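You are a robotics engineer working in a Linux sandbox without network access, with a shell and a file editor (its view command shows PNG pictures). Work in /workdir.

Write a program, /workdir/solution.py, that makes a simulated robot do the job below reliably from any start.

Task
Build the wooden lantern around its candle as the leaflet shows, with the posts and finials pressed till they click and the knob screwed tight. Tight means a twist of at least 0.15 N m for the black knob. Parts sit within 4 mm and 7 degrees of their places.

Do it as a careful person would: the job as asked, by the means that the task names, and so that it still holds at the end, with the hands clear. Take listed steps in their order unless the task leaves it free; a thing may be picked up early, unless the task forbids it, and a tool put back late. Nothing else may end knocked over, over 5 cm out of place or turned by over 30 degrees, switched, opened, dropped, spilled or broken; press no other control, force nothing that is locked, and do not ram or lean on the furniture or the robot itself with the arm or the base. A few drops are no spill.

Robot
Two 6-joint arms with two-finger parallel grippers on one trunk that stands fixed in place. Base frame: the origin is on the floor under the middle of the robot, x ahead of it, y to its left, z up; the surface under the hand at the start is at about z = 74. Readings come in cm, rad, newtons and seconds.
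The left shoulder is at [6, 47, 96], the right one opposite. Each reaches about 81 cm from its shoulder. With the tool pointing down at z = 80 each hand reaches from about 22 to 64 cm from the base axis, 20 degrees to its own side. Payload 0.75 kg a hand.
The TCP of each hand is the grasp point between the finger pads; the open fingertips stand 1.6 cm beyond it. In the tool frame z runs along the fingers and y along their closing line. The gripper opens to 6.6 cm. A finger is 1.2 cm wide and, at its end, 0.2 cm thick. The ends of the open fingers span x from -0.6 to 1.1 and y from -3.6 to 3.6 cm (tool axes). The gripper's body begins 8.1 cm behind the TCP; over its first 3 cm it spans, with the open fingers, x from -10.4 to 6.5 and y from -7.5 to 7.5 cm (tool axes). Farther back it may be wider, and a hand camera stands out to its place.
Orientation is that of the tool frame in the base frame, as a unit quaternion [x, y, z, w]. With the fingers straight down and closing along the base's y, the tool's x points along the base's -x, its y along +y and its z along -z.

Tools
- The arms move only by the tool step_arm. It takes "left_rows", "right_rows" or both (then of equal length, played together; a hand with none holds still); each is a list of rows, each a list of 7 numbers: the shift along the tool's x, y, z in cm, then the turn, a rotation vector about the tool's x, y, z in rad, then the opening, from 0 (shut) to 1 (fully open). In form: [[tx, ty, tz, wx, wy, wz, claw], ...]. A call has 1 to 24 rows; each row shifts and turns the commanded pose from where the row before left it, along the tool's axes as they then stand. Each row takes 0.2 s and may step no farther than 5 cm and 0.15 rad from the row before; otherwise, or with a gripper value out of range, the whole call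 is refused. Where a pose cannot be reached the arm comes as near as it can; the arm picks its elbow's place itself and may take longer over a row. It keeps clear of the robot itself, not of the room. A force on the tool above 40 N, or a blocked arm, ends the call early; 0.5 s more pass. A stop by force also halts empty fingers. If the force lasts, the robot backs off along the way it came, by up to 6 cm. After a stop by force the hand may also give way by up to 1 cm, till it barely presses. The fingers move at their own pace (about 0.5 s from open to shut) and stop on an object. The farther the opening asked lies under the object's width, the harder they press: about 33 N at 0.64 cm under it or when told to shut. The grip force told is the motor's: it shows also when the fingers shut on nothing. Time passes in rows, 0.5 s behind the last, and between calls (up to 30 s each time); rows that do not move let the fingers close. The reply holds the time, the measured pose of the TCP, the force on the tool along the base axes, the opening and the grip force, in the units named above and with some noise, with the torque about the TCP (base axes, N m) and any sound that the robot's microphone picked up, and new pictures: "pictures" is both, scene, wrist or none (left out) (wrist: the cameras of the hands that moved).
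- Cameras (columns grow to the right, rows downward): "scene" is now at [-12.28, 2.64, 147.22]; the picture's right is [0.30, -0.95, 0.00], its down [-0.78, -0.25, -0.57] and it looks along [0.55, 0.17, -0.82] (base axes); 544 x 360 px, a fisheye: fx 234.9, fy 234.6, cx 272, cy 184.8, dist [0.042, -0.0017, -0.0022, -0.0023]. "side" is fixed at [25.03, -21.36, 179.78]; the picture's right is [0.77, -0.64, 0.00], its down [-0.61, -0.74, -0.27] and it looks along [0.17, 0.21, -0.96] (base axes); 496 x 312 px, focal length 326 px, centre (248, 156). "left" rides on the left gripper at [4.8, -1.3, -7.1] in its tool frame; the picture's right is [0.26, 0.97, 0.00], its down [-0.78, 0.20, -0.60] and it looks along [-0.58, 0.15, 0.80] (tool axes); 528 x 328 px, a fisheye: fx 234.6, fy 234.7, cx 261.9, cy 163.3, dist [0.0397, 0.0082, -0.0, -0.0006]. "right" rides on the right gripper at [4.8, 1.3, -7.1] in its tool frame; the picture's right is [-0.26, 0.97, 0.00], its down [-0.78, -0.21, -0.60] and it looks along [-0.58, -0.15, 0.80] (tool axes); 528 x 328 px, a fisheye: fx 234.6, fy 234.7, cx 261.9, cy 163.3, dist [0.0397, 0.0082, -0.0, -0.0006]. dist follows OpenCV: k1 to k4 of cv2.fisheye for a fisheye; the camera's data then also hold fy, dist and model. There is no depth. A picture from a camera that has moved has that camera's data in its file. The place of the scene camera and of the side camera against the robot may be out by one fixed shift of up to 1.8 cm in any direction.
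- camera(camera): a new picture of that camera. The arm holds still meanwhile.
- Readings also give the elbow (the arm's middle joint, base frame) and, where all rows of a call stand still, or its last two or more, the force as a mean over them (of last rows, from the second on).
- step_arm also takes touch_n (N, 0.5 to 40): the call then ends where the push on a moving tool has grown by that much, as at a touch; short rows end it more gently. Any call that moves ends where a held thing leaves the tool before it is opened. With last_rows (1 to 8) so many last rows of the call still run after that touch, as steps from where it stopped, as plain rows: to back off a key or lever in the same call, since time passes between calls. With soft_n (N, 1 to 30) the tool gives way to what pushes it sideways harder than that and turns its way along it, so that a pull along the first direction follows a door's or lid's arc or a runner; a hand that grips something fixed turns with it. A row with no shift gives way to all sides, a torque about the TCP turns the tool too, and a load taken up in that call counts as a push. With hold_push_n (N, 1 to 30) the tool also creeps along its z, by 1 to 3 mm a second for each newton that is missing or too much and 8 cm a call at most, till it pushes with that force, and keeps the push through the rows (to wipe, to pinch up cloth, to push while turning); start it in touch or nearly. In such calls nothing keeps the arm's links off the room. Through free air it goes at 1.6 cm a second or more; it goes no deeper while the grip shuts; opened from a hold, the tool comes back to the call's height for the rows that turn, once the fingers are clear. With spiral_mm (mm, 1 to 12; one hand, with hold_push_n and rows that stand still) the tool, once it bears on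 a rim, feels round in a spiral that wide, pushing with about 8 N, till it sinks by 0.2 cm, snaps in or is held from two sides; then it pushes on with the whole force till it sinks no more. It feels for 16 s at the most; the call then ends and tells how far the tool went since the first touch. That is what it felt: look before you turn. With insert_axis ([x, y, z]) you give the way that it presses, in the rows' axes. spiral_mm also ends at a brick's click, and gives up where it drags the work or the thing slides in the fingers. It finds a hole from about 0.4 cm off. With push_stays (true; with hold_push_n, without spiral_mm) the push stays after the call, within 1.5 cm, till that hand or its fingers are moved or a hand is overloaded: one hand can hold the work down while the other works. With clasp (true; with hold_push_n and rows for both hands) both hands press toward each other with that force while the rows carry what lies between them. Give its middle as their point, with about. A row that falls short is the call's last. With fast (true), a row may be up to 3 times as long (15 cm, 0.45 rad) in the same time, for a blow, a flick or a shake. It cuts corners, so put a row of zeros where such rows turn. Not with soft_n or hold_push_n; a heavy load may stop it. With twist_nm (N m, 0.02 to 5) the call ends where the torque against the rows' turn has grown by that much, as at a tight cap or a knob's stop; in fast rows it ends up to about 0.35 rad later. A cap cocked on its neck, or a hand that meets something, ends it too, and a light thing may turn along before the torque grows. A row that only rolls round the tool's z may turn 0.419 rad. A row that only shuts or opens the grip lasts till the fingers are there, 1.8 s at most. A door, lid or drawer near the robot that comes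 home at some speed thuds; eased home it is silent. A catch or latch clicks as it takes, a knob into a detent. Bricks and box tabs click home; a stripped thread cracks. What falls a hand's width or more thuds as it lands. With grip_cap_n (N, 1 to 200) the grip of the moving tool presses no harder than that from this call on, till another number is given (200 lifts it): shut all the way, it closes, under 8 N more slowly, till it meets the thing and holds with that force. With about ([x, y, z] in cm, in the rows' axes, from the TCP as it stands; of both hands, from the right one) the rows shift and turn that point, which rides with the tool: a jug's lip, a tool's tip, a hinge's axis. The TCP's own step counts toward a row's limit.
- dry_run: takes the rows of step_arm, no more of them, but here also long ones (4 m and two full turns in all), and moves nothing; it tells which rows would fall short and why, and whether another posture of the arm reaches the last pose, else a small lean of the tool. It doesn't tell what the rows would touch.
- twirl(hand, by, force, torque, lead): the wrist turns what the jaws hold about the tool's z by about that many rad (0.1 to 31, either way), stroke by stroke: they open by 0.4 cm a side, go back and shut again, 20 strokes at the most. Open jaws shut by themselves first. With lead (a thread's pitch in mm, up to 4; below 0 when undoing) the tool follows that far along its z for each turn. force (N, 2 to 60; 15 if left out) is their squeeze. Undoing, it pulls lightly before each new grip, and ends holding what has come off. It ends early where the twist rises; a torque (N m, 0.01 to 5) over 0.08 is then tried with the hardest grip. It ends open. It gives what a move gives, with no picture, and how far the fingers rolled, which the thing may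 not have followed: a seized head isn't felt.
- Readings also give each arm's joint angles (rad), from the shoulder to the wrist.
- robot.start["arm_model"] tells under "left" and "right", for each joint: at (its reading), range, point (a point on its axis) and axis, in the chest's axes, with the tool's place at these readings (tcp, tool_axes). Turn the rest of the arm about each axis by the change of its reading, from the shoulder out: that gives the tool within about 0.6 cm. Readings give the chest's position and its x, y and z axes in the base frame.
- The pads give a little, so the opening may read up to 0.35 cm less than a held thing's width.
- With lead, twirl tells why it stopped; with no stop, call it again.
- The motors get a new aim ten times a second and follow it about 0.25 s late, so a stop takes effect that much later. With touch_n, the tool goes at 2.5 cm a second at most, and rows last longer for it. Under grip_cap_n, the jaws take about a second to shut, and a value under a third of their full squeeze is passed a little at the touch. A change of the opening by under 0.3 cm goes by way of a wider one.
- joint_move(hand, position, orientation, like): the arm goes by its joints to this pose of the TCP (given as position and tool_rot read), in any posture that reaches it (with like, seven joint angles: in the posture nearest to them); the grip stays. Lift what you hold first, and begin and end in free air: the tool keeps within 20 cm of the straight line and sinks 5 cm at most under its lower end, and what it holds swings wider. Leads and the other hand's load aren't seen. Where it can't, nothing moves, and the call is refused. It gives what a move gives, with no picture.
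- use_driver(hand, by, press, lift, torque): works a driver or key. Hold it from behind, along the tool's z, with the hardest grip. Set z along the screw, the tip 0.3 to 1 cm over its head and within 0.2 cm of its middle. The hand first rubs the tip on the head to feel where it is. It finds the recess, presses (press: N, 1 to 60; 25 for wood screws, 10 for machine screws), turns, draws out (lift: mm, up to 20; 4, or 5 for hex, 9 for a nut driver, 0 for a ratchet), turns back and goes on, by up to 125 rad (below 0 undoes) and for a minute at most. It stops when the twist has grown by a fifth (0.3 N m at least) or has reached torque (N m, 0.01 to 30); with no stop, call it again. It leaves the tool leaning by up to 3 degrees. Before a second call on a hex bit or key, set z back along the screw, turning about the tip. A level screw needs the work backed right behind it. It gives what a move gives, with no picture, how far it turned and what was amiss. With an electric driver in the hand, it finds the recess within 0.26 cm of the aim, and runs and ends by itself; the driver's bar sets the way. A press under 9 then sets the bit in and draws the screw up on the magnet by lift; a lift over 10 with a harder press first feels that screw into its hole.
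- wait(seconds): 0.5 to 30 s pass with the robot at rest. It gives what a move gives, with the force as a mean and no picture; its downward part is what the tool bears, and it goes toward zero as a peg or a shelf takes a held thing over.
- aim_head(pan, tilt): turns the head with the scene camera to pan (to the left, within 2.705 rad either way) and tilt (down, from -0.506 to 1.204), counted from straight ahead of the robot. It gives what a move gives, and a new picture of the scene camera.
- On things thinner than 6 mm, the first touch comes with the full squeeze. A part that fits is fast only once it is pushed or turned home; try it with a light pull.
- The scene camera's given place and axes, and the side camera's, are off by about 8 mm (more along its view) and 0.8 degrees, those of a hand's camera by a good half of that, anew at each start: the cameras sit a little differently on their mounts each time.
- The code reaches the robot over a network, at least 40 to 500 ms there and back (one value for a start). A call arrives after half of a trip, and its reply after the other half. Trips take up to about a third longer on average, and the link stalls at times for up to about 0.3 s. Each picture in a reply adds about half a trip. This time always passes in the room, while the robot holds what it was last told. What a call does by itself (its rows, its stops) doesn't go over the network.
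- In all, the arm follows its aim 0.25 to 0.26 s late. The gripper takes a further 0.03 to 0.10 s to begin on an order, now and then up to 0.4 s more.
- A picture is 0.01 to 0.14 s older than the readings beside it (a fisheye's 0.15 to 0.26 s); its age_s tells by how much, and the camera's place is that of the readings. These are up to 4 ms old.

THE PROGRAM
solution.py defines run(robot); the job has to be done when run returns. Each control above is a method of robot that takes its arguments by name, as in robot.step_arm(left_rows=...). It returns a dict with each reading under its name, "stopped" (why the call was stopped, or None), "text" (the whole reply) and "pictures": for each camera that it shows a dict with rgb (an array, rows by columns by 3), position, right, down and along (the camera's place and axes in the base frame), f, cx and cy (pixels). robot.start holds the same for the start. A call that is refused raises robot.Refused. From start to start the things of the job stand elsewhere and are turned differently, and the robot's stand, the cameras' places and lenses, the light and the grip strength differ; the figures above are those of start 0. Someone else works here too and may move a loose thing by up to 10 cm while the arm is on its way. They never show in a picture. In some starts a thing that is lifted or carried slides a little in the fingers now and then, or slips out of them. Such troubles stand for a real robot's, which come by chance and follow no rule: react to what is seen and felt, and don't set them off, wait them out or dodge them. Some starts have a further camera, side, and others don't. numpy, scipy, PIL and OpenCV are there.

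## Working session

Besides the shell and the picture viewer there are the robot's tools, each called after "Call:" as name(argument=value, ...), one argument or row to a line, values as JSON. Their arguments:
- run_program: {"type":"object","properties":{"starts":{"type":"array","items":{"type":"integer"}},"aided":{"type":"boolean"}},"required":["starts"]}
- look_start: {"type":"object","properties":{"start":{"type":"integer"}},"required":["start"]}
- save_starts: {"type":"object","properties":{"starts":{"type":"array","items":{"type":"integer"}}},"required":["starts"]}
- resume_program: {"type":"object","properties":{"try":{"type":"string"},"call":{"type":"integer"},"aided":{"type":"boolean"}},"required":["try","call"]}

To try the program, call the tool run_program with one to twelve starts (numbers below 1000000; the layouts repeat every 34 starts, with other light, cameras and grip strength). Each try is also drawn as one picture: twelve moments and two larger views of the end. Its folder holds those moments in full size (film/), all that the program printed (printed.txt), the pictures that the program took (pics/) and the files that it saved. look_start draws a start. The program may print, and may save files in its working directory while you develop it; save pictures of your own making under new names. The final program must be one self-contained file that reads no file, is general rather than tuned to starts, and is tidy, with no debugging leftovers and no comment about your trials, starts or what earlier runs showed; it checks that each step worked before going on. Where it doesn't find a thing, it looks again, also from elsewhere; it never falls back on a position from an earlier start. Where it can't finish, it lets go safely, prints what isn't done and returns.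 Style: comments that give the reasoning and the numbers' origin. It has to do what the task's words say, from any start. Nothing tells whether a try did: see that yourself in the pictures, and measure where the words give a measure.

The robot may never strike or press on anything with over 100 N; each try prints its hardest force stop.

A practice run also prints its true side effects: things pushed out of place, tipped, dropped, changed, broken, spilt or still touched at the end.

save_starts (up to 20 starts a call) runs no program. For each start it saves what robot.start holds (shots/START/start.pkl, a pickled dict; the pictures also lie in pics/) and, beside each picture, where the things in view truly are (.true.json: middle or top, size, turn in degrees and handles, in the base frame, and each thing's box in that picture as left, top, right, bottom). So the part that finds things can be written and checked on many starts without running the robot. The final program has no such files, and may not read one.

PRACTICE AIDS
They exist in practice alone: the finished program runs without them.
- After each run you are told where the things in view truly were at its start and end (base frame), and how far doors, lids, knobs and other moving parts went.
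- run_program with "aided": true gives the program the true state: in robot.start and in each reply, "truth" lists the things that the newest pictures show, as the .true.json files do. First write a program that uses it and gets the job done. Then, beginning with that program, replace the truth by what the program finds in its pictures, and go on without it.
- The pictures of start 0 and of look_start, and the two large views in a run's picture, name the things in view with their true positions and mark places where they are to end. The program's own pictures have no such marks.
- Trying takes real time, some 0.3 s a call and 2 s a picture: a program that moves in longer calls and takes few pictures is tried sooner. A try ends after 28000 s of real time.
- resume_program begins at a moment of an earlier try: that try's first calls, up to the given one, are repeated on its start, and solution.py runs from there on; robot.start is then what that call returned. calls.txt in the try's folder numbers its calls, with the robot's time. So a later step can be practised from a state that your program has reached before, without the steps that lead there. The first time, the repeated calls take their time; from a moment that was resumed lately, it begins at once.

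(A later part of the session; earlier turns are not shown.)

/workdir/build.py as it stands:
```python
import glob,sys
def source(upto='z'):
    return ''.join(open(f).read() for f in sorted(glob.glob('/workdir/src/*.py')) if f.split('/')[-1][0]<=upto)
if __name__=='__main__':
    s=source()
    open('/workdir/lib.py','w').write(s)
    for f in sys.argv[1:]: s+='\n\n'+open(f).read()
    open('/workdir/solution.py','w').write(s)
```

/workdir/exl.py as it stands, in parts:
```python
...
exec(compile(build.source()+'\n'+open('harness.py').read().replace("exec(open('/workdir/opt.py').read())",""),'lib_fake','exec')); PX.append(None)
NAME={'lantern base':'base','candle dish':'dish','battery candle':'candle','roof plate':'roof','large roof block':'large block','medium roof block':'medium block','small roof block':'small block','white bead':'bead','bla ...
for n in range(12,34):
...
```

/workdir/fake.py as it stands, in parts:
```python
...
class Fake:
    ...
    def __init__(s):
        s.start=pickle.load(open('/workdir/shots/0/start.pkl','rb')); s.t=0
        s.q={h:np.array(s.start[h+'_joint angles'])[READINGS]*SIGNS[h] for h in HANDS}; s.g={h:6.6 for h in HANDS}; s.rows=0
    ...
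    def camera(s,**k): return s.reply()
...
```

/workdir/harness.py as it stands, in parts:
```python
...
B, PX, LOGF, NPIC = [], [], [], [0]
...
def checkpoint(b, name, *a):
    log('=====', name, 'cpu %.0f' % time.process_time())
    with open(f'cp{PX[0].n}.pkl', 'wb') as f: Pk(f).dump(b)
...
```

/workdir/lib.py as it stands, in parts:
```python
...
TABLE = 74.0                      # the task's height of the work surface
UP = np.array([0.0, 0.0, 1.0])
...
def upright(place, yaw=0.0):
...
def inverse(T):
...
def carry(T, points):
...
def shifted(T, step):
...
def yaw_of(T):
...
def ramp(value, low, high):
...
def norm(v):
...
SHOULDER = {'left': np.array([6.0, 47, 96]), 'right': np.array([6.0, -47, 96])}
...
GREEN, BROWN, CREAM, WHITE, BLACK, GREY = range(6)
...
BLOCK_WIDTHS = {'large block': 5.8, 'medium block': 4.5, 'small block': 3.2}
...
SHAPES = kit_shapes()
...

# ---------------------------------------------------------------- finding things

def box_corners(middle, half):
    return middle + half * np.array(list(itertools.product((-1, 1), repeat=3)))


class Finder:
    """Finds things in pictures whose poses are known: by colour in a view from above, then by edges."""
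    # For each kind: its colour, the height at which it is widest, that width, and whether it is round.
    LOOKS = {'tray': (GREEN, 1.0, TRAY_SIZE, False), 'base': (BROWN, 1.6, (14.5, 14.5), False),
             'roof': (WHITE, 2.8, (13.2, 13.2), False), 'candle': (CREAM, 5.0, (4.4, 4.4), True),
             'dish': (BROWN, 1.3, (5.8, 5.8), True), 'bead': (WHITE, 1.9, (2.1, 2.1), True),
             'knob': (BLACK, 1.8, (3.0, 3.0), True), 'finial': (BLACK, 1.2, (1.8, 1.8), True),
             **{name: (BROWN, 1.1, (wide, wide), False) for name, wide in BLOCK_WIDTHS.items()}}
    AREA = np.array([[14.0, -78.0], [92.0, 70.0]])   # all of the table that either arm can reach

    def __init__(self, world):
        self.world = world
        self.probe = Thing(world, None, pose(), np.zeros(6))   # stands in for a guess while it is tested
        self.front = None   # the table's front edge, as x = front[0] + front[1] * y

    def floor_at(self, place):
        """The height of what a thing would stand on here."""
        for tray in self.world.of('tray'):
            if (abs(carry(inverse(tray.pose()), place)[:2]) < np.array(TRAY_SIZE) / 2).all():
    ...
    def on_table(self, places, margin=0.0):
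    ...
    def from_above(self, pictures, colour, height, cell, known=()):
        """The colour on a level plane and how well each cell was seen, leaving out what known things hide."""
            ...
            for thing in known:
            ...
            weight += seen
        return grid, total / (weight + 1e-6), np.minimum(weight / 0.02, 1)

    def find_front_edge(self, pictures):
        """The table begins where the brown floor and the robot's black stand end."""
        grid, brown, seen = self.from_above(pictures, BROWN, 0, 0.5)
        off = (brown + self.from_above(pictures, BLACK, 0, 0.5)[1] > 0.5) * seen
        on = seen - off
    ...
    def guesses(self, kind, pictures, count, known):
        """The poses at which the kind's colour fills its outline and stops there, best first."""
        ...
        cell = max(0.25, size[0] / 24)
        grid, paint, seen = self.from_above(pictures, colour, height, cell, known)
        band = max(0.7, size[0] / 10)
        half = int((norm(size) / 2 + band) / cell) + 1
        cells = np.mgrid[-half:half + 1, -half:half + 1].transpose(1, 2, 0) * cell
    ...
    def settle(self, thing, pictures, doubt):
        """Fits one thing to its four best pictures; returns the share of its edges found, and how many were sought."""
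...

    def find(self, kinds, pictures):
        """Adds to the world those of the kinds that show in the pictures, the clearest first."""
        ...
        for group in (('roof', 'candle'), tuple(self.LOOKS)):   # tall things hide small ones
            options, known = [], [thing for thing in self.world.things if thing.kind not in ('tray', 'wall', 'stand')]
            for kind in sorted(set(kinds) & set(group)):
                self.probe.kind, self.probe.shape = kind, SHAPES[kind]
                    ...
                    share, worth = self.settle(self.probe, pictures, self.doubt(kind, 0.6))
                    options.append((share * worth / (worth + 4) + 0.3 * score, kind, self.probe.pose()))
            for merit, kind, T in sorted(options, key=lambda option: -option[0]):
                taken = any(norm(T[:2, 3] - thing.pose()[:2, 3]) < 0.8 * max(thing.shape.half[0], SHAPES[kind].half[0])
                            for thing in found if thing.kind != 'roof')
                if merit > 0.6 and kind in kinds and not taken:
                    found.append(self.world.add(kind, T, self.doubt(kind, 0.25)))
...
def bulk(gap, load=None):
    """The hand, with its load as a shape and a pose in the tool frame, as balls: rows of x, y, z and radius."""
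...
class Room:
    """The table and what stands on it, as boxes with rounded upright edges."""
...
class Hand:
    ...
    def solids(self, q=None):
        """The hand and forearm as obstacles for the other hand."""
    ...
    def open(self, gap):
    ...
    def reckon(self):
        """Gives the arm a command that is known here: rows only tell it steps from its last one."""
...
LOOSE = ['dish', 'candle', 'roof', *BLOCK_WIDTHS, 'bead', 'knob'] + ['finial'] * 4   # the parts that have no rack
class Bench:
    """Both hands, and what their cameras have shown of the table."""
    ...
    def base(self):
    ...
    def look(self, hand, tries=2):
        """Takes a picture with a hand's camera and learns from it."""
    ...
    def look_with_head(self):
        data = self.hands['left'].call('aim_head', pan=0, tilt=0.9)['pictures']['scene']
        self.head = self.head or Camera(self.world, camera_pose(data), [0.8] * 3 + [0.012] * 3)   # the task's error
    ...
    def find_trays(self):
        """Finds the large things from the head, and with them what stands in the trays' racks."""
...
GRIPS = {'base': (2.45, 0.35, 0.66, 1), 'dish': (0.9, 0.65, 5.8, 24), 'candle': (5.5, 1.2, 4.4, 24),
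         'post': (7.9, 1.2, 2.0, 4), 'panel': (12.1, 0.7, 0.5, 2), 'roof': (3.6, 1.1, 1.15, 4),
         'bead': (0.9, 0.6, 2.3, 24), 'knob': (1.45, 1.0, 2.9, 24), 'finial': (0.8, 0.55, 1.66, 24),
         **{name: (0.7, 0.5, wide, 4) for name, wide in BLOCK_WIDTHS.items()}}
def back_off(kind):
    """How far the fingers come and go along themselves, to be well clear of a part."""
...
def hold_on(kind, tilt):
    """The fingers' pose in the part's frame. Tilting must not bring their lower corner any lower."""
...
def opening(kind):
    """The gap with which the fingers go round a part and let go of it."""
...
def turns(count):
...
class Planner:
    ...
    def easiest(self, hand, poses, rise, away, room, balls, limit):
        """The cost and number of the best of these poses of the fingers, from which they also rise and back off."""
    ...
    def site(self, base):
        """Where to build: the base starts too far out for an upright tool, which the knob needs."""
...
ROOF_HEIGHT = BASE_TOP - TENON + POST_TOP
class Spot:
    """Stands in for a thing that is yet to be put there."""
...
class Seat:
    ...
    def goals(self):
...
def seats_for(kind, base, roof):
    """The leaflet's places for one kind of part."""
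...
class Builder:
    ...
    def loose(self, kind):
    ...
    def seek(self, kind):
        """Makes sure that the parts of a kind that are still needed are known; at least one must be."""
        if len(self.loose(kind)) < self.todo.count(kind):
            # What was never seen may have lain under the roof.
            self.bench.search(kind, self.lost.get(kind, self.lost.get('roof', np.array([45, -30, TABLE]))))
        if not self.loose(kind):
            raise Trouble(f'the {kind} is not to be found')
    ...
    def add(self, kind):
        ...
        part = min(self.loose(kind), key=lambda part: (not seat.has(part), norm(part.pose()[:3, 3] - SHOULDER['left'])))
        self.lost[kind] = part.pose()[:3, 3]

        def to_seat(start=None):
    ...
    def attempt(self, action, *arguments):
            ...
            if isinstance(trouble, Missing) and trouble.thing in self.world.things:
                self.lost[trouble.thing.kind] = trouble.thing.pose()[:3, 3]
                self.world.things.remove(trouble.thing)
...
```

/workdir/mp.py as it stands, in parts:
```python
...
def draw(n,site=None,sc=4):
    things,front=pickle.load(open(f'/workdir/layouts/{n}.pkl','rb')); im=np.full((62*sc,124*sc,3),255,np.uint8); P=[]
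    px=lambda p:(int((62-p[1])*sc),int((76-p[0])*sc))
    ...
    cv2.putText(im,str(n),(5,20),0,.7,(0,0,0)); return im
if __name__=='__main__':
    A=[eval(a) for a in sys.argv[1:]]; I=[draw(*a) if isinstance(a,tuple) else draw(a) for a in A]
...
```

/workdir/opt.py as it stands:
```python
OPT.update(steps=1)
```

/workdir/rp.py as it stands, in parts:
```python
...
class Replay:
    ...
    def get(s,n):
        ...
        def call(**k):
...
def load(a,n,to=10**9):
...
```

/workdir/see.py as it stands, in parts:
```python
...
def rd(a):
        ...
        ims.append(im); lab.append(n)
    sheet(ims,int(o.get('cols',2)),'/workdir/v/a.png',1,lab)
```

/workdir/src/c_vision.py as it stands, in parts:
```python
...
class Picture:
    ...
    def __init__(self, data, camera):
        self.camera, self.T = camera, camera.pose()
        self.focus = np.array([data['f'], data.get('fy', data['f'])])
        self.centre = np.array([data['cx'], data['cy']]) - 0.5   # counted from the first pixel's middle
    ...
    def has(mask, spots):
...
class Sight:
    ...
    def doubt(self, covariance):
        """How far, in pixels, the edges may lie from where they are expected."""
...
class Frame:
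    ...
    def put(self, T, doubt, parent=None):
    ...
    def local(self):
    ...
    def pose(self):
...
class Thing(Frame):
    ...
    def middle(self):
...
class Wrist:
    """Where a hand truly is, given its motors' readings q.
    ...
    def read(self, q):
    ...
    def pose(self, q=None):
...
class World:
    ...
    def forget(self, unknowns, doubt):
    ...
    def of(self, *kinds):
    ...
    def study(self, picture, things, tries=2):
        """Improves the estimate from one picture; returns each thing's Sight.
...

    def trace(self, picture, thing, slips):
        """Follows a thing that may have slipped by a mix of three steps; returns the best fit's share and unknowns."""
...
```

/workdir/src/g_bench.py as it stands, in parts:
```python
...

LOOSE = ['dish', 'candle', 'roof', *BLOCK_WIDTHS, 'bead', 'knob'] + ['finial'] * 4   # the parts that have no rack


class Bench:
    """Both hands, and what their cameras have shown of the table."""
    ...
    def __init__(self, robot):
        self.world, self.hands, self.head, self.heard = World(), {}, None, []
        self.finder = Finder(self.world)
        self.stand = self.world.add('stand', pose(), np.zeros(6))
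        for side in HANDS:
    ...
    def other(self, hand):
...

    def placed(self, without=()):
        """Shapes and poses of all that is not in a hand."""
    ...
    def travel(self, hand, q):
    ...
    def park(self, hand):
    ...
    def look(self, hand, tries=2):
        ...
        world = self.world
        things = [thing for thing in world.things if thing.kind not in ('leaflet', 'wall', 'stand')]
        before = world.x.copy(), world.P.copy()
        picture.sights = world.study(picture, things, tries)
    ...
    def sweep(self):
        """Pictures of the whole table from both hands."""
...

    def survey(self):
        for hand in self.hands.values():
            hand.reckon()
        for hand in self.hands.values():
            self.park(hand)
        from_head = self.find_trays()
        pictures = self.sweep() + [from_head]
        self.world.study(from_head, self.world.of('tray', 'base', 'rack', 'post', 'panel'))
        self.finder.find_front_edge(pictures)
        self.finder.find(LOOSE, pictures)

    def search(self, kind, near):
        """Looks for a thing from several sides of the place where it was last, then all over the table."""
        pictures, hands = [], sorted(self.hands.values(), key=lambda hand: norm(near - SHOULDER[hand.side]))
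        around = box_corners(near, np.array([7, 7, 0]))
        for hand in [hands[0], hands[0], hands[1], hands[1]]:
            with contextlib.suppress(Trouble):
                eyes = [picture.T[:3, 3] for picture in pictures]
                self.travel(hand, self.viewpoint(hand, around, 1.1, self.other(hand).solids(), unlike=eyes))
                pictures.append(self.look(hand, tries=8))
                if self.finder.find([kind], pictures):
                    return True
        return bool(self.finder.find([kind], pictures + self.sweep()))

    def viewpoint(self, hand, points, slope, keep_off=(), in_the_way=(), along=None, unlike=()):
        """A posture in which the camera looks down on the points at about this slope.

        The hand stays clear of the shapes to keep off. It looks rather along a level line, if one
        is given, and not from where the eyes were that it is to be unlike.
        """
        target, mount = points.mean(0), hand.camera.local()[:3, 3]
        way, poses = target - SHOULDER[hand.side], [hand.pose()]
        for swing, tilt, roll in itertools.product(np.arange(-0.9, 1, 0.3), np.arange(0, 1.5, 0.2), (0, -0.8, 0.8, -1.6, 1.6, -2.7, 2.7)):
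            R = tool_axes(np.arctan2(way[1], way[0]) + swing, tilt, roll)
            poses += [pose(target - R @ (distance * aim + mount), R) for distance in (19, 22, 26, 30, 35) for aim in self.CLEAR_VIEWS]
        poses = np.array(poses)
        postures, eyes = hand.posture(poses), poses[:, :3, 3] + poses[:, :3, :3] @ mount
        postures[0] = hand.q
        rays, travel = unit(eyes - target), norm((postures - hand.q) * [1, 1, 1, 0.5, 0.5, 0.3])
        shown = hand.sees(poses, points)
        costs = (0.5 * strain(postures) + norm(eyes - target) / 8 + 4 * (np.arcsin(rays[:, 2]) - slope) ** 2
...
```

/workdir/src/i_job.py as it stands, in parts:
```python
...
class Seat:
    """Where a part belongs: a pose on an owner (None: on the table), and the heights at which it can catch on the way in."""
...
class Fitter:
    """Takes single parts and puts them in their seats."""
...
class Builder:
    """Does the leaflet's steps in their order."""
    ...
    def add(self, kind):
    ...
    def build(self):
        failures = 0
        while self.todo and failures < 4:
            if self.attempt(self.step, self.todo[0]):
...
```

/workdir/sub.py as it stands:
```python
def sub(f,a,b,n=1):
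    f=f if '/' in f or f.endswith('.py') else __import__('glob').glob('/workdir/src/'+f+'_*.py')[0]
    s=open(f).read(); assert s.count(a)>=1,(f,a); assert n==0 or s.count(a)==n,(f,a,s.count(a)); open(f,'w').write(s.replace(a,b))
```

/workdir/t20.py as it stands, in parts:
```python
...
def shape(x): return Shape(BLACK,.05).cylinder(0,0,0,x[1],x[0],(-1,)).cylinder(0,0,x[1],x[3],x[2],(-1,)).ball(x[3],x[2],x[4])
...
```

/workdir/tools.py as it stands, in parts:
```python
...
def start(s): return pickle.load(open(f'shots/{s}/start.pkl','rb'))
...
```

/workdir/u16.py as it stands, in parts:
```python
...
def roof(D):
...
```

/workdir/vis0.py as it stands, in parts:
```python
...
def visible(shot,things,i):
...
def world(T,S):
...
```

```bash
cd /workdir && export OMP_NUM_THREADS=1 OPENBLAS_NUM_THREADS=1 && cat > sv.py <<'E'
# replays a run's survey pictures through the present code and compares with the truth
from rp import *
import json,collections
NAME={'lantern base':'base','candle dish':'dish','battery candle':'candle','roof plate':'roof','large roof block':'large block','medium roof block':'medium block','small roof block':'small block','white bead':'bead','black knob':'knob'}
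class One:
    Refused=Replay.Refused
    def __getattr__(s,n): return lambda **k:s.reply
def survey(a):
    global DOTS
    d=rd(a); R=Replay(d,0,999); o=One(); o.start=R.start; PX[:]=[types.SimpleNamespace(n=0,t=0,r=R)]; LOGF[:]=[open('/tmp/sv.txt','w')]
    import rp; rp.DOTS=open('/tmp/dots.pkl','wb')
    b=Bench(o); P=[]; T=[]
    for n,e in enumerate(R.L):
        if n==0: continue
        if os.path.exists(f'{d}/cp{n-1}.pkl') and n>1: break
        o.reply=R.get(n); PX[0].n=n
        if e[0]=='aim_head': head=b.find_trays()
        elif e[0]=='camera': P.append(b.look(b.hands[e[1]['camera']],tries=8)); P[-1].n=n
        else: b.hands['left'].call(e[0])
    b.world.study(head,b.world.of('tray','base','rack','post','panel')); head.n=0; P.append(head); b.finder.find_front_edge(P)
    lay=int(d.split('start')[-1])%34; T={}
    for f in glob.glob(f'/workdir/shots/{lay}/**/*.true.json',recursive=True):
        j=json.load(open(f))
        for t in (j if isinstance(j,list) else j.get('things',[])):
            k=NAME.get(t['name'],'finial' if 'finial' in t['name'] else None); c=t.get('centre',t.get('middle'))
            if k: T[k,tuple(np.round(c[:2]))]=np.array(c)
    return b,P,[(k,c) for (k,_),c in T.items()]
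def compare(a,b,T):
    th=b.world.things; m=b.base.middle()[:2]-[c for k,c in T if k=='base'][0][:2]
    miss=list((collections.Counter(LOOSE)-collections.Counter(t.kind for t in th)).elements())
    print(a,'missing',miss,'unmatched truth',[(k,*c[:2]) for k,c in T if not any(norm(x.middle()[:2]-c[:2]-m)<1.5 for x in b.world.of(k))],'unmatched found',[(x.kind,*x.middle()[:2].round(1)) for x in b.world.of(*LOOSE) if not any(k==x.kind and norm(x.middle()[:2]-c[:2]-m)<1.5 for k,c in T)],flush=True)
if __name__=='__main__':
    for a in sys.argv[1:]:
        b,P,T=survey(a); b.finder.find(LOOSE,P); compare(a,b,T)
E
(python sv.py 56 61 48 > /tmp/a.txt 2>&1 &); python sv.py 49 55 57 59; sleep 5; cat /tmp/a.txt
```

```text
49 missing ['candle', 'roof', 'small block'] unmatched truth [('candle', 77.6, -48.1), ('roof', 47.9, -35.8), ('small block', 57.3, -40.9)] unmatched found [('finial', 31.3, -5.6), ('finial', 35.9, -57.6), ('knob', 42.8, 22.0), ('finial', 30.8, 0.5), ('finial', 53.0, -50.8)]
55 missing ['bead', 'finial', 'finial'] unmatched truth [('bead', 49.9, 30.6)] unmatched found [('finial', 30.4, -46.2), ('knob', 28.4, -2.2), ('finial', 55.7, -48.3)]
57 missing ['bead'] unmatched truth [('bead', 40.7, 4.7)] unmatched found [('finial', 58.1, -32.8), ('finial', 45.6, -34.0), ('finial', 52.7, -40.8), ('finial', 48.5, 13.0), ('knob', 46.1, -0.9)]
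59 missing ['finial'] unmatched truth [] unmatched found [('knob', 40.3, 26.7), ('finial', 35.5, -58.7), ('finial', 35.7, -21.8), ('finial', 28.3, -35.3)]
56 missing [] unmatched truth [('knob', 65.4, 18.8)] unmatched found [('finial', 52.7, -36.5), ('finial', 29.8, -26.0), ('finial', 35.2, -37.2), ('knob', 67.2, 20.5), ('finial', 65.7, 12.4), ('large block', 56.5, 15.7)]
61 missing ['dish', 'finial'] unmatched truth [('dish', 50.5, -28.9), ('large block', 33.1, -3.6)] unmatched found [('knob', 61.3, 6.4), ('finial', 28.8, -35.1), ('finial', 36.0, -32.2), ('finial', 57.0, -26.3), ('large block', 51.6, 12.2)]
48 missing ['knob'] unmatched truth [] unmatched found [('finial', 52.2, -12.3), ('finial', 29.2, -47.0), ('finial', 30.7, -39.1), ('finial', 26.3, -3.1)]
```

```bash
cd /workdir && export OMP_NUM_THREADS=1 OPENBLAS_NUM_THREADS=1 && cat > u23.py <<'E'
from sv import *
def options(b,P,kind,n=4):
    f=b.finder; known=[t for t in b.world.things if t.kind not in('tray','wall','stand')]; f.probe.kind,f.probe.shape=kind,SHAPES[kind]
    for score,T in f.guesses(kind,P,n,known):
        f.probe.put(T,f.doubt(kind,.6)); share,worth=f.settle(f.probe,P,f.doubt(kind,.6)); print('  ',kind,T[:2,3],'score %.2f share %.2f worth %.0f'%(score,share,worth),f.probe.pose()[:3,3])
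    col,h,*_=f.LOOKS[kind]; g,p,s=f.from_above(P,col,h,.25,known); im=np.dstack([p*s,p*s,p*s+(1-s)*.5])[::-1,::-1]; return (np.clip(im,0,1)*255).astype(np.uint8)[:,:,::-1]
if __name__=='__main__':
    I=[]
    for a in sys.argv[1:]:
        a,*kinds=a.split(','); b,P,T=survey(a); print(a)
        for k in kinds: I.append(options(b,P,k))
    while len(I)%2: I.append(I[0]*0)
    cv2.imwrite('/workdir/v/a.png',np.vstack([np.hstack(I[k:k+2]) for k in range(0,len(I),2)]))
E
python u23.py '49,roof,candle' '61,large block,finial' 48,knob 57,bead
```

```text
49
   roof [ 48.1 -35.1] score 0.74 share 0.36 worth 540 [ 48.07 -34.59  75.43]
   candle [ 74.75 -46.5 ] score 0.43 share 0.24 worth 131 [ 77.02 -47.2   74.  ]
   candle [ 79.5  -48.25] score 0.27 share 0.52 worth 71 [ 77.83 -47.69  74.  ]
   candle [29.5 62. ] score 0.23 share 0.09 worth 124 [28.88 62.4  74.  ]
61
   large block [33.25 -4.25] score 0.72 share 0.46 worth 229 [33.45 -4.15 73.98]
   large block [ 50.75 -29.75] score 0.64 share 0.28 worth 157 [ 50.81 -29.81  74.49]
   large block [ 43.5  -18.25] score 0.47 share 0.25 worth 256 [ 43.6  -18.13  74.5 ]
   large block [51.75 12.5 ] score 0.26 share 0.63 worth 124 [51.61 12.22 74.01]
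   finial [ 28.75 -35.  ] score 0.75 share 0.70 worth 50 [ 28.75 -35.12  74.01]
   finial [ 36.   -32.25] score 0.74 share 0.67 worth 46 [ 35.97 -32.22  74.5 ]
   finial [ 42.   -31.75] score 0.71 share 0.35 worth 33 [ 42.12 -31.83  74.5 ]
   finial [ 56.5  -26.25] score 0.54 share 0.49 worth 28 [ 56.98 -26.3   74.5 ]
48
   knob [33.  2.] score 0.63 share 0.36 worth 84 [32.94  1.95 73.99]
   knob [ 31. -39.] score 0.43 share 0.17 worth 67 [ 31.24 -38.83  74.5 ]
   knob [ 29.  -46.5] score 0.39 share 0.11 worth 70 [ 29.23 -46.13  74.  ]
   knob [ 51.75 -12.5 ] score 0.35 share 0.10 worth 91 [ 51.29 -12.57  74.  ]
57
   bead [41.75  5.5 ] score 0.41 share 0.42 worth 67 [41.81  5.23 74.  ]
   bead [74.25 -5.25] score 0.36 share 0.34 worth 45 [74.09 -5.38 74.  ]
   bead [74.5  23.25] score 0.35 share 0.32 worth 50 [74.57 23.06 74.  ]
   bead [73.25 27.5 ] score 0.33 share 0.26 worth 52 [72.94 27.29 74.  ]
```

View /workdir/v/a.png

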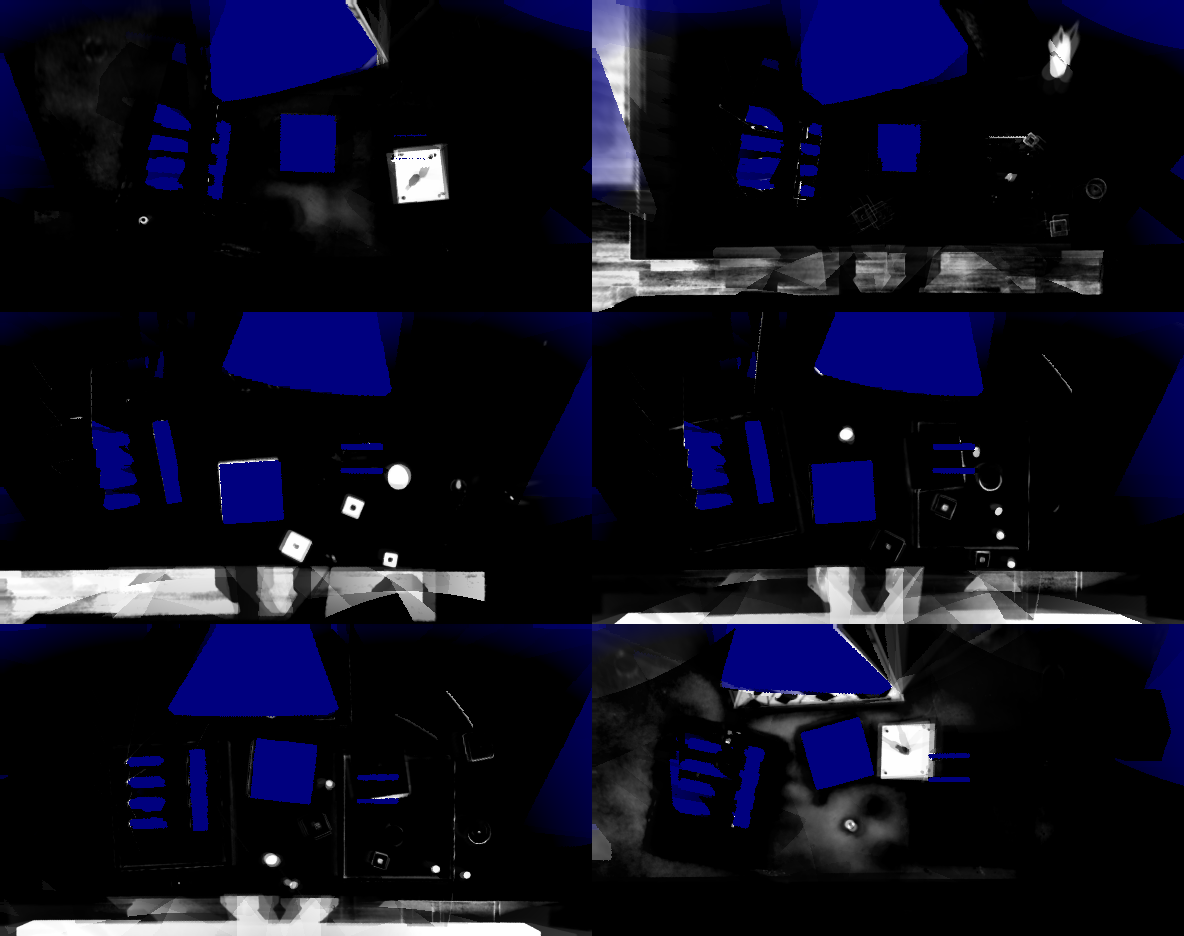

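```bash
cd /workdir && export OMP_NUM_THREADS=1 OPENBLAS_NUM_THREADS=1 && python - <<'E'
from sub import sub
sub('c',"        self.camera, self.T = camera, camera.pose()\n","        self.camera, self.T, self.q = camera, camera.pose(), camera.parent and camera.parent.q\n")
sub('c','''    def trace(self, picture, thing, slips):''','''    def anchor(self, picture, things):
        """Fits the pose of a hand's earlier picture to what has been learnt since. That teaches nothing else."""
        wrist = picture.camera.parent
        kept = self.x, self.P, wrist.q
        self.x, self.P, wrist.q = self.x.copy(), np.zeros_like(self.P), picture.q
        self.forget(wrist.rest, 2 * Wrist.WANDER)
        self.study(picture, things)
        self.x, self.P, wrist.q = kept

    def trace(self, picture, thing, slips):''')
sub('d',"        return grid, total / (weight + 1e-6), np.minimum(weight / 0.02, 1)","        return grid, total / (weight + 1e-6), weight")
sub('d','''        grid, brown, seen = self.from_above(pictures, BROWN, 0, 0.5)
''','''        grid, brown, weight = self.from_above(pictures, BROWN, 0, 0.5)
        seen = ramp(weight, 0, self.GLIMPSE)
''')
sub('d','''        grid, paint, seen = self.from_above(pictures, colour, height, cell, known)
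        band = max(0.7, size[0] / 10)
''','''        grid, paint, weight = self.from_above(pictures, colour, height, cell, known)
        seen, band = ramp(weight, 0, self.GLIMPSE), max(0.7, size[0] / 10)
''')
sub('d','''   # all of the table that either arm can reach
''','''   # all of the table that either arm can reach
    GLIMPSE = 0.02   # the weight of the faintest view that counts in full; one from 30 cm above has 1
''')
sub('d','''    def find(self, kinds, pictures):''','''    def obstacles(self):
        return [thing for thing in self.world.things if thing.kind not in ('tray', 'wall', 'stand')]

    def coverage(self, pictures):
        """Places all over the table, and how well the pictures show what may lie there."""
        grid, _, weight = self.from_above(pictures, BLACK, 1.0, 1.5, self.obstacles())
        return grid, weight

    def find(self, kinds, pictures):''')
sub('d','''            options, known = [], [thing for thing in self.world.things if thing.kind not in ('tray', 'wall', 'stand')]
''','''            options, known = [], self.obstacles()
''')
sub('d',"0.3 * score, kind","0.5 * score, kind")
sub('d','''                            for thing in found if thing.kind != 'roof')
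                if merit > 0.6 and''','''                            for thing in self.world.of('base', *LOOSE) if thing.kind != 'roof' and thing.parent is None)
                if merit > 0.7 and''')
s=open('src/g_bench.py').read()
a=s.index('    def survey(self):'); b=s.index('    def viewpoint(')
s=s[:a]+'''    def survey(self):
        world, finder = self.world, self.finder
        world.things = [self.stand]
        for hand in self.hands.values():
            hand.reckon()
        for hand in self.hands.values():
            self.park(hand)
        from_head = self.find_trays()
        pictures = self.sweep()
        world.study(from_head, world.of('tray', 'base', 'rack', 'post', 'panel'))
        for picture in pictures:
            world.anchor(picture, self.visible())
        pictures.append(from_head)
        finder.find_front_edge(pictures)
        missing = list(LOOSE)
        for thing in finder.find(LOOSE, pictures):
            missing.remove(thing.kind)
        # What is still missing after a few more views is hidden, and is sought again when it is needed.
        self.search(missing, None, pictures, 5)
        self.surveyed = finder.coverage(pictures)[1]

    def search(self, kinds, near, pictures, views):
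        """Looks for things: from several sides round the place where they were last, then where the table was seen least."""
        kinds, targets = list(kinds), []
        for view in range(views):
            if not kinds:
                break
            target = near if near is not None and view < 3 else self.least_seen(pictures, targets, near)
            targets.append(target)
            hands = sorted(self.hands.values(), key=lambda hand: norm(target - SHOULDER[hand.side]))
            hand = hands[target is near and view == 2]
            with contextlib.suppress(Trouble):
                eyes = [picture.T[:3, 3] for picture in pictures if picture.q is not None]
                self.travel(hand, self.viewpoint(hand, box_corners(target, np.array([7, 7, 0])), 1.25,
                                                 self.other(hand).solids(), self.placed(), unlike=eyes))
                pictures.append(self.look(hand, tries=8))
                for thing in self.finder.find(kinds, pictures):
                    kinds.remove(thing.kind)

    def least_seen(self, pictures, tried, near):
        grid, weight = self.finder.coverage(pictures)
        need = np.exp(-(weight + self.surveyed * (near is None)) / 0.25) * self.finder.on_table(grid, 1)
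        need *= (np.minimum(*(norm(grid - shoulder) for shoulder in SHOULDER.values())) < 80) & (abs(grid[..., 1] + 4) < 58)
        for thing in self.world.of('base', 'roof', 'leaflet'):   # nothing shows under or behind these
            beyond = abs(carry(inverse(upright(thing.pose()[:3, 3], yaw_of(thing.pose()))), grid)[..., :2])
            need *= (beyond > [15 if thing.kind == 'leaflet' else 7, thing.shape.half[1]]).any(-1)
        need = cv2.blur(need, (9, 9)) / (1 + (0 if near is None else norm(grid - near) / 25))
        for target in tried:
            need *= 0.3 + 0.7 * ramp(norm(grid - target), 6, 16)
        return grid[np.unravel_index(need.argmax(), need.shape)]

'''+s[b:]
s=s.replace('''        things = [thing for thing in world.things if thing.kind not in ('leaflet', 'wall', 'stand')]
''','''        things = self.visible()
''').replace('''    def placed(self, without=()):''','''    def visible(self):
        """The things whose shapes are known well enough to steer by."""
        return [thing for thing in self.world.things if thing.kind not in ('leaflet', 'wall', 'stand')]

    def placed(self, without=()):''').replace("        self.finder = Finder(self.world)\n","        self.finder, self.surveyed = Finder(self.world), 0\n")
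s=s.replace("\nLOOSE = ['dish', 'candle', 'roof', *BLOCK_WIDTHS, 'bead', 'knob'] + ['finial'] * 4   # the parts that have no rack\n\n","")
open('src/g_bench.py','w').write(s)
sub('d','''# ---------------------------------------------------------------- finding things

''','''# ---------------------------------------------------------------- finding things

LOOSE = ['dish', 'candle', 'roof', *BLOCK_WIDTHS, 'bead', 'knob'] + ['finial'] * 4   # the parts that have no rack


''')
sub('i','''        if len(self.loose(kind)) < self.todo.count(kind):
            # What was never seen may have lain under the roof.
            self.bench.search(kind, self.lost.get(kind, self.lost.get('roof', np.array([45, -30, TABLE]))))
''','''        missing = self.todo.count(kind) - len(self.loose(kind))
        self.bench.search([kind] * missing, self.lost.pop(kind, None), [], 6 if self.loose(kind) else 14)
''')
sub('i',"        self.lost[kind] = part.pose()[:3, 3]\n","")
sub('i',"self.lost[trouble.thing.kind] = trouble.thing.pose()[:3, 3]","self.lost[trouble.thing.kind] = np.array([*trouble.thing.middle()[:2], TABLE + 1])")
sub('sv.py',"head.n=0; P.append(head)","[b.world.anchor(p,b.visible()) for p in P]; head.n=0; P.append(head)")
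sub('sv.py',"""'unmatched found',[(x.kind,*x.middle()[:2].round(1)) for x in b.world.of(*LOOSE) if not""","""'unmatched found',[(x.kind,*x.middle()[:2].round(1)) for x in b.world.of(*LOOSE) if x.kind not in('finial','knob') and not""")
E
(python sv.py 56 61 48 46 47 50 51 52 53 54 58 > /tmp/a.txt 2>&1 &); python sv.py 49 55 57 59 60 62 63 64 65 66 67; sleep 25; cat /tmp/a.txt
```

```text
49 missing ['candle', 'small block'] unmatched truth [('candle', 77.6, -48.1), ('small block', 57.3, -40.9)] unmatched found []
55 missing ['bead'] unmatched truth [('bead', 49.9, 30.6)] unmatched found []
57 missing [] unmatched truth [] unmatched found []
59 missing [] unmatched truth [] unmatched found []
60 missing [] unmatched truth [] unmatched found []
62 missing [] unmatched truth [] unmatched found []
63 missing [] unmatched truth [] unmatched found []
64 missing [] unmatched truth [] unmatched found []
65 missing [] unmatched truth [] unmatched found []
66 missing [] unmatched truth [] unmatched found []
67 missing [] unmatched truth [] unmatched found []
56 missing ['large block'] unmatched truth [] unmatched found []
61 missing [] unmatched truth [] unmatched found []
48 missing [] unmatched truth [] unmatched found []
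46 missing [] unmatched truth [] unmatched found []
47 missing [] unmatched truth [] unmatched found []
50 missing [] unmatched truth [] unmatched found []
51 missing [] unmatched truth [] unmatched found []
52 missing [] unmatched truth [] unmatched found []
53 missing [] unmatched truth [] unmatched found []
54 missing [] unmatched truth [] unmatched found []
58 missing ['small block'] unmatched truth [] unmatched found []
```

```bash
cd /workdir && export OMP_NUM_THREADS=1 OPENBLAS_NUM_THREADS=1 && cat > exl.py <<'E'
from sv import *
for n in map(int,sys.argv[1:]):
    b,P,T=survey(str(n+34)); b.finder.find(LOOSE,P); th=b.world.things[1:]; m=b.base.middle()[:2]-[c for k,c in T if k=='base'][0][:2]
    out=[(t.kind,t.local(),None if t.parent is None else th.index(t.parent)) for t in th]
    for k in (collections.Counter(LOOSE)-collections.Counter(t.kind for t in th)).elements():
        c=[c for kk,c in T if kk==k]; c=np.array([*c[0][:2]+m,74]) if c else {22:np.array([37.,-11,74]),24:np.array([66,-28,74.])}[n]; c[2]=b.finder.floor_at(c); out.append((k,pose(c),None))
    pickle.dump((out,b.finder.front),open(f'/workdir/layouts/{n}.pkl','wb'))
E
(python exl.py $(seq 12 22) &) ; python exl.py $(seq 23 33); sleep 10
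cat > pl.py <<'E'
# planning-only dry run on recorded layouts
import build,sys,time,pickle,traceback,types,io,contextlib as cl
exec(compile(build.source(),'/workdir/lib_pl','exec')); open('/workdir/lib_pl','w').write(build.source())
np.set_printoptions(precision=2,suppress=True,linewidth=200,legacy='1.25')
START=pickle.load(open('/workdir/shots/0/start.pkl','rb')); MOVES=[]; HIDDEN=[]
def tele(f,plan,seat):
    p=plan.part; aside=seat.owner is None; MOVES.append((p.kind,plan.hand.side,plan.cost,aside,np.arcsin(-plan.hold[2,0])))
    p.put(plan.goal if aside else inverse(seat.owner.pose())@plan.goal,np.zeros(6),seat.owner); f.bench.heard.append('snap')
Fitter.transfer=tele; Fitter.slide=lambda f,plan,poses:tele(f,plan,Seat('base',None,plan.goal,[0])); Bench.park=lambda *a:None
def reveal(b,kinds,*a):
    for h in HIDDEN[:]:
        if h[0] in kinds and b.world.of('roof')[0].parent: b.world.add(h[0],h[1],np.zeros(6)); HIDDEN.remove(h)
Bench.search=reveal
def setup(n):
    b=Builder(types.SimpleNamespace(start=START)); things,b.bench.finder.front=pickle.load(open(f'/workdir/layouts/{n}.pkl','rb')); made=[]; MOVES.clear(); HIDDEN.clear()
    roof=[T for k,T,_ in things if k=='roof'][0]
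    for kind,T,par in things:
        if kind in LOOSE and kind!='roof' and abs(carry(inverse(roof),T[:3,3])[:2]).max()<5: HIDDEN.append((kind,T)); made.append(None)
        else: made.append(b.world.add(kind,T,np.zeros(6),None if par is None else made[par]))
    b.todo.pop(0); return b
def plan(n):
    b=setup(n); t0=time.process_time(); o=io.StringIO()
    with cl.redirect_stdout(o): b.build()
    print(n,'ok' if not b.todo else 'FAIL '+o.getvalue().split('\n')[0][9:],b.site is not None and b.site[:2,3],'cpu %.0f'%(time.process_time()-t0),' '.join('%s%s:%s%.0f'%('*'*a,k[:3],h[0],c) for k,h,c,a,t in MOVES if c>2.5 or a and k!='base'),flush=True); return b
if __name__=='__main__':
    for n in sys.argv[1:]: plan(int(n))
E
cat > pall.sh <<'E'
cd /workdir; export OMP_NUM_THREADS=1 OPENBLAS_NUM_THREADS=1; echo ${@:-$(seq 0 33)} | tr ' ' '\n' | xargs -P2 -n3 python ${PROG:-pl.py} 2>&1 | sort -n
E
sed -i 's/while self.todo and failures < 4:/while self.todo and failures < self.TRIES:/; s/^    """Does the leaflet.s steps in their order."""/&\n    TRIES = 4/' src/i_job.py; sed -i 's/^Bench.search=reveal/Bench.search=reveal; Builder.TRIES=1/' pl.py; timeout 400 sh pall.sh $(seq 0 11)
```

```text
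0 ok [30.  2.] cpu 14 *kno:l1 *bea:r1 sma:r3 fin:r5
1 FAIL there is no place to set the large block aside [40. 10.] cpu 8 *fin:l1 *fin:l1
2 FAIL there is no place to set the finial aside [36.  5.] cpu 78 *kno:l2 *bea:l0 *fin:l1 dis:r4 *fin:l1 fin:l6
3 FAIL the large block is not to be found [34.  4.] cpu 9 *kno:l1 *fin:r1
4 FAIL no hand can bring the panel to its place [40. -7.] cpu 17 *kno:r3 *sma:r2 *lar:r2 pos:r6 pos:l4
5 ok [32.  4.] cpu 17 *med:r2 *lar:r2 *bas:l3 kno:l3 fin:r4
6 FAIL there is no place to set the knob aside [36. -4.] cpu 14 
7 ok [36. -4.] cpu 19 *kno:r0 *bea:l0 *fin:r1 *lar:l2 *bas:r4 pos:l4 pan:l6 pan:l3 sma:r4 fin:r5
8 ok [31.  4.] cpu 19 *kno:l2 *fin:r2 *fin:r2 *lar:r2 fin:r5
9 FAIL there is no place to set the dish aside [40. 10.] cpu 27 *fin:l1 *fin:r1 *med:l2 *lar:r3 *bas:l4
10 FAIL there is no place to set the finial aside [35.  4.] cpu 65 *kno:l3 *fin:r1
11 ok [31.  3.] cpu 15 *kno:l2 *fin:r1 *fin:l1 med:r3 fin:l6 fin:r3
```

```bash
cd /workdir && export OMP_NUM_THREADS=1 OPENBLAS_NUM_THREADS=1 && cat > u24.py <<'E'
from pl import *
def table(b,kind,part=None,start=None):
    P=b.planner; part=part or min(b.loose(kind),key=lambda p:norm(p.pose()[:3,3]-SHOULDER['left'])); room,balls=Room(b.bench.placed([part])),bulk(opening(kind))
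    base=b.bench.base if norm((b.bench.base.pose()-b.site)[:3,3])<1 else Spot(b.site); roof=Spot(shifted(b.site,ROOF_HEIGHT*UP))
    seats=[s for s in seats_for(kind,base,roof) if not any(s.has(p) for p in b.fitted if p.kind==kind)]; seat=max(seats,key=lambda s:norm(s.pose()[:3,3]-SHOULDER['left']))
    print(kind,part.pose()[:3,3],'->',seat.pose()[:3,3]); tilts=np.arange(-1.05,1.3,.15); print('       ',*['%4.1f'%t for t in tilts])
    for h in b.bench.hands.values():
        for name,poses,rise in(('take',np.array([part.pose()@s for s in turns(GRIPS[kind][3])]),2.5),('put ',np.array(seat.goals()),seat.gates[0]+1.5)):
            row=[]
            for t in tilts:
                c,k=P.easiest(h,poses@hold_on(kind,t),rise,back_off(kind),room,balls,np.inf); c0,k0=P.easiest(h,poses@hold_on(kind,t),rise,back_off(kind),Room([(SHAPES['base'],pose())]),balls+[0,0,0,-50],np.inf)
                row.append('%4.1f'%c if k is not None else '   c' if k0 is not None else '   -')
            print(h.side[0],name,' ',*row)
if __name__=='__main__':
    for a in sys.argv[1:]:
        n,k=a.split(','); b=plan(int(n)); table(b,k)
E
(python u24.py '1,large block' 9,dish 4,panel 6,knob > /tmp/a.txt &); python u24.py 10,finial; cat /tmp/a.txt
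```

```text
10 FAIL there is no place to set the finial aside [35.  4.] cpu 58 *kno:l3 *fin:r1
finial [ 62.66 -42.79  74.51] -> [40.44  9.   90.44]
        -1.1 -0.9 -0.8 -0.6 -0.4 -0.3 -0.1  0.0  0.2  0.3  0.5  0.6  0.8  0.9  1.1  1.2
l take      -    -    -    -    -    -    -    -    -    -    -    -    -    -    -    -
l put     1.1  0.9  0.8  0.6  0.5  0.4  1.2  0.4  0.4  0.4  0.4  0.6  0.8  0.9  1.1  1.3
r take      c    c    c    c    c    c    c  3.3  2.1  2.2  3.9    c    c    c    c    c
r put       c    c    c    c    c    -    -    -    -    -    c    c    c    c    c    c
1 FAIL there is no place to set the large block aside [40. 10.] cpu 7 *fin:l1 *fin:l1
large block [44.74 11.62 74.  ] -> [40.   10.   90.44]
        -1.1 -0.9 -0.8 -0.6 -0.4 -0.3 -0.1  0.0  0.2  0.3  0.5  0.6  0.8  0.9  1.1  1.2
l take      -    -    c  1.1  1.0  0.9  0.8  0.8  0.8  0.9  1.0  1.1  1.2    -    -    -
l put     1.1  0.8  0.5  0.2  0.1  0.0  0.0  0.0  0.0  0.0  0.1  0.2  0.5  0.8  1.1  1.4
r take      -    -    -    -    -    -    -    -    -    -    -    -    -    -    -    -
r put     1.2  0.5  0.5    -    -    -    -    -    -    -    -    -  0.7  0.5  1.1  1.7
9 FAIL there is no place to set the dish aside [40. 10.] cpu 25 *fin:l1 *fin:r1 *med:l2 *lar:r3 *bas:l4
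dish [ 43.05 -28.01  74.53] -> [40. 10. 76.]
        -1.1 -0.9 -0.8 -0.6 -0.4 -0.3 -0.1  0.0  0.2  0.3  0.5  0.6  0.8  0.9  1.1  1.2
l take      -    -    -    -    -    -    -    -    -    -    -    -    -    -    -    -
l put       c    c  0.7  0.6  0.5  0.4  0.4  0.4  0.4  0.4  0.5  0.6  0.7  1.7  3.6    c
r take      c    c    c    c    c    c    c    c    c    c    c    c    c    c    c    c
r put       c    c  1.3  0.8  2.3    -    -    -    -    -  1.8  0.9  1.0  2.2  3.2    -
4 FAIL no hand can bring the panel to its place [40. -7.] cpu 15 *kno:r3 *sma:r2 *lar:r2 pos:r6 pos:l4
```

```bash
cd /workdir && sleep 20; tail -14 /tmp/a.txt; timeout 500 sh pall.sh $(seq 12 33)
```

```text
4 FAIL no hand can bring the panel to its place [40. -7.] cpu 15 *kno:r3 *sma:r2 *lar:r2 pos:r6 pos:l4
panel [48.51 22.17 74.52] -> [ 39.63 -11.99  76.  ]
        -1.1 -0.9 -0.8 -0.6 -0.4 -0.3 -0.1  0.0  0.2  0.3  0.5  0.6  0.8  0.9  1.1  1.2
l take    1.2  0.7  0.5  0.3  0.2  0.1  0.0  0.0  0.0  0.0  0.2  0.3  0.5  0.7  1.3  1.4
l put       -    -    -    -    -    -    -    -    -    -    -    -    -    -    -    -
r take      -    -    -    -    -    -    -    -    -    -    -    -    -    -    -    -
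r put       c  2.1  0.6  0.3  0.1  0.0  0.0  0.0  0.0  0.0  0.1  0.3  0.5  1.9    c    c
6 FAIL there is no place to set the knob aside [36. -4.] cpu 11 
knob [36.75 21.07 74.51] -> [36.   -4.   95.84]
        -1.1 -0.9 -0.8 -0.6 -0.4 -0.3 -0.1  0.0  0.2  0.3  0.5  0.6  0.8  0.9  1.1  1.2
l take      c    c    c    c  1.6  1.6  0.7  0.6  2.1  1.5  1.5  1.4  1.5  2.9    c    c
l put     0.8  0.5  0.2  0.1  0.1  2.5    -    -    -  2.1  0.0  0.0  0.2  0.5  0.8  1.0
r take      -    -    -    -    -    -    -    -    -    -    -    -    -    -    -    -
r put     0.6  0.5  0.3  0.1  0.1  0.0  0.0  1.4  0.0  0.0  0.0  0.0  0.3  0.5  0.6  0.8
12 ok [35.  5.] cpu 55 *kno:l2 *bea:l0 *lar:r1 *med:r2 dis:r3 sma:r3 *fin:r7
13 FAIL there is no place to set the knob aside [30.  1.] cpu 13 
14 FAIL no hand can move the base [31.  3.] cpu 9 *kno:l1 *fin:r1 *med:r1
15 FAIL there is no place to set the knob aside [35. -3.] cpu 23 
16 FAIL there is no place to set the large block aside [36.  5.] cpu 11 *kno:l2
17 FAIL there is no place to set the knob aside [54.  9.] cpu 24 
18 ok [31.  4.] cpu 12 *kno:l3 *bas:l6 fin:r5 fin:r4
19 FAIL there is no place to set the knob aside [35. -3.] cpu 10 
20 FAIL there is no place to set the knob aside [36. -4.] cpu 11 
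21 ok [30.  4.] cpu 9 *kno:l1 lar:r6 fin:r5
22 FAIL there is no place to set the dish aside [36.  5.] cpu 11 *kno:l1
23 FAIL there is no place to set the finial aside [36.  6.] cpu 60 *kno:l0 *bea:l0 *fin:l1 *med:r2 roo:r3 *fin:l1 fin:l6
24 ok [35.  5.] cpu 30 *kno:l1 *fin:r2 *fin:r1 *bas:l4 *fin:r1 fin:r7
25 FAIL there is no place to set the knob aside [35. -3.] cpu 15 
26 FAIL no hand can bring the panel to its place [31. -4.] cpu 7 *kno:r0 *lar:r2
27 ok [35.  7.] cpu 41 *kno:l6 *lar:r2 sma:r3 *fin:r3 fin:r3
28 ok [40.  8.] cpu 20 *kno:l2 *fin:l1 *fin:l1 pan:l3 lar:r3 med:r3 sma:r4 *fin:l1 fin:l7
29 FAIL there is no place to set the candle aside [35.  5.] cpu 17 *lar:r3 *med:l2
30 FAIL there is no place to set the bead aside [30.  2.] cpu 17 
31 FAIL no hand can bring the post to its place [40. -7.] cpu 5 *kno:r0 *lar:r1
32 ok [31.  4.] cpu 9 *kno:l3 *lar:r1 sma:r6 fin:r5 fin:r6
33 ok [31.  4.] cpu 26 *kno:l2 *fin:r1 *med:r2 lar:r3 *fin:r1 fin:r4
```

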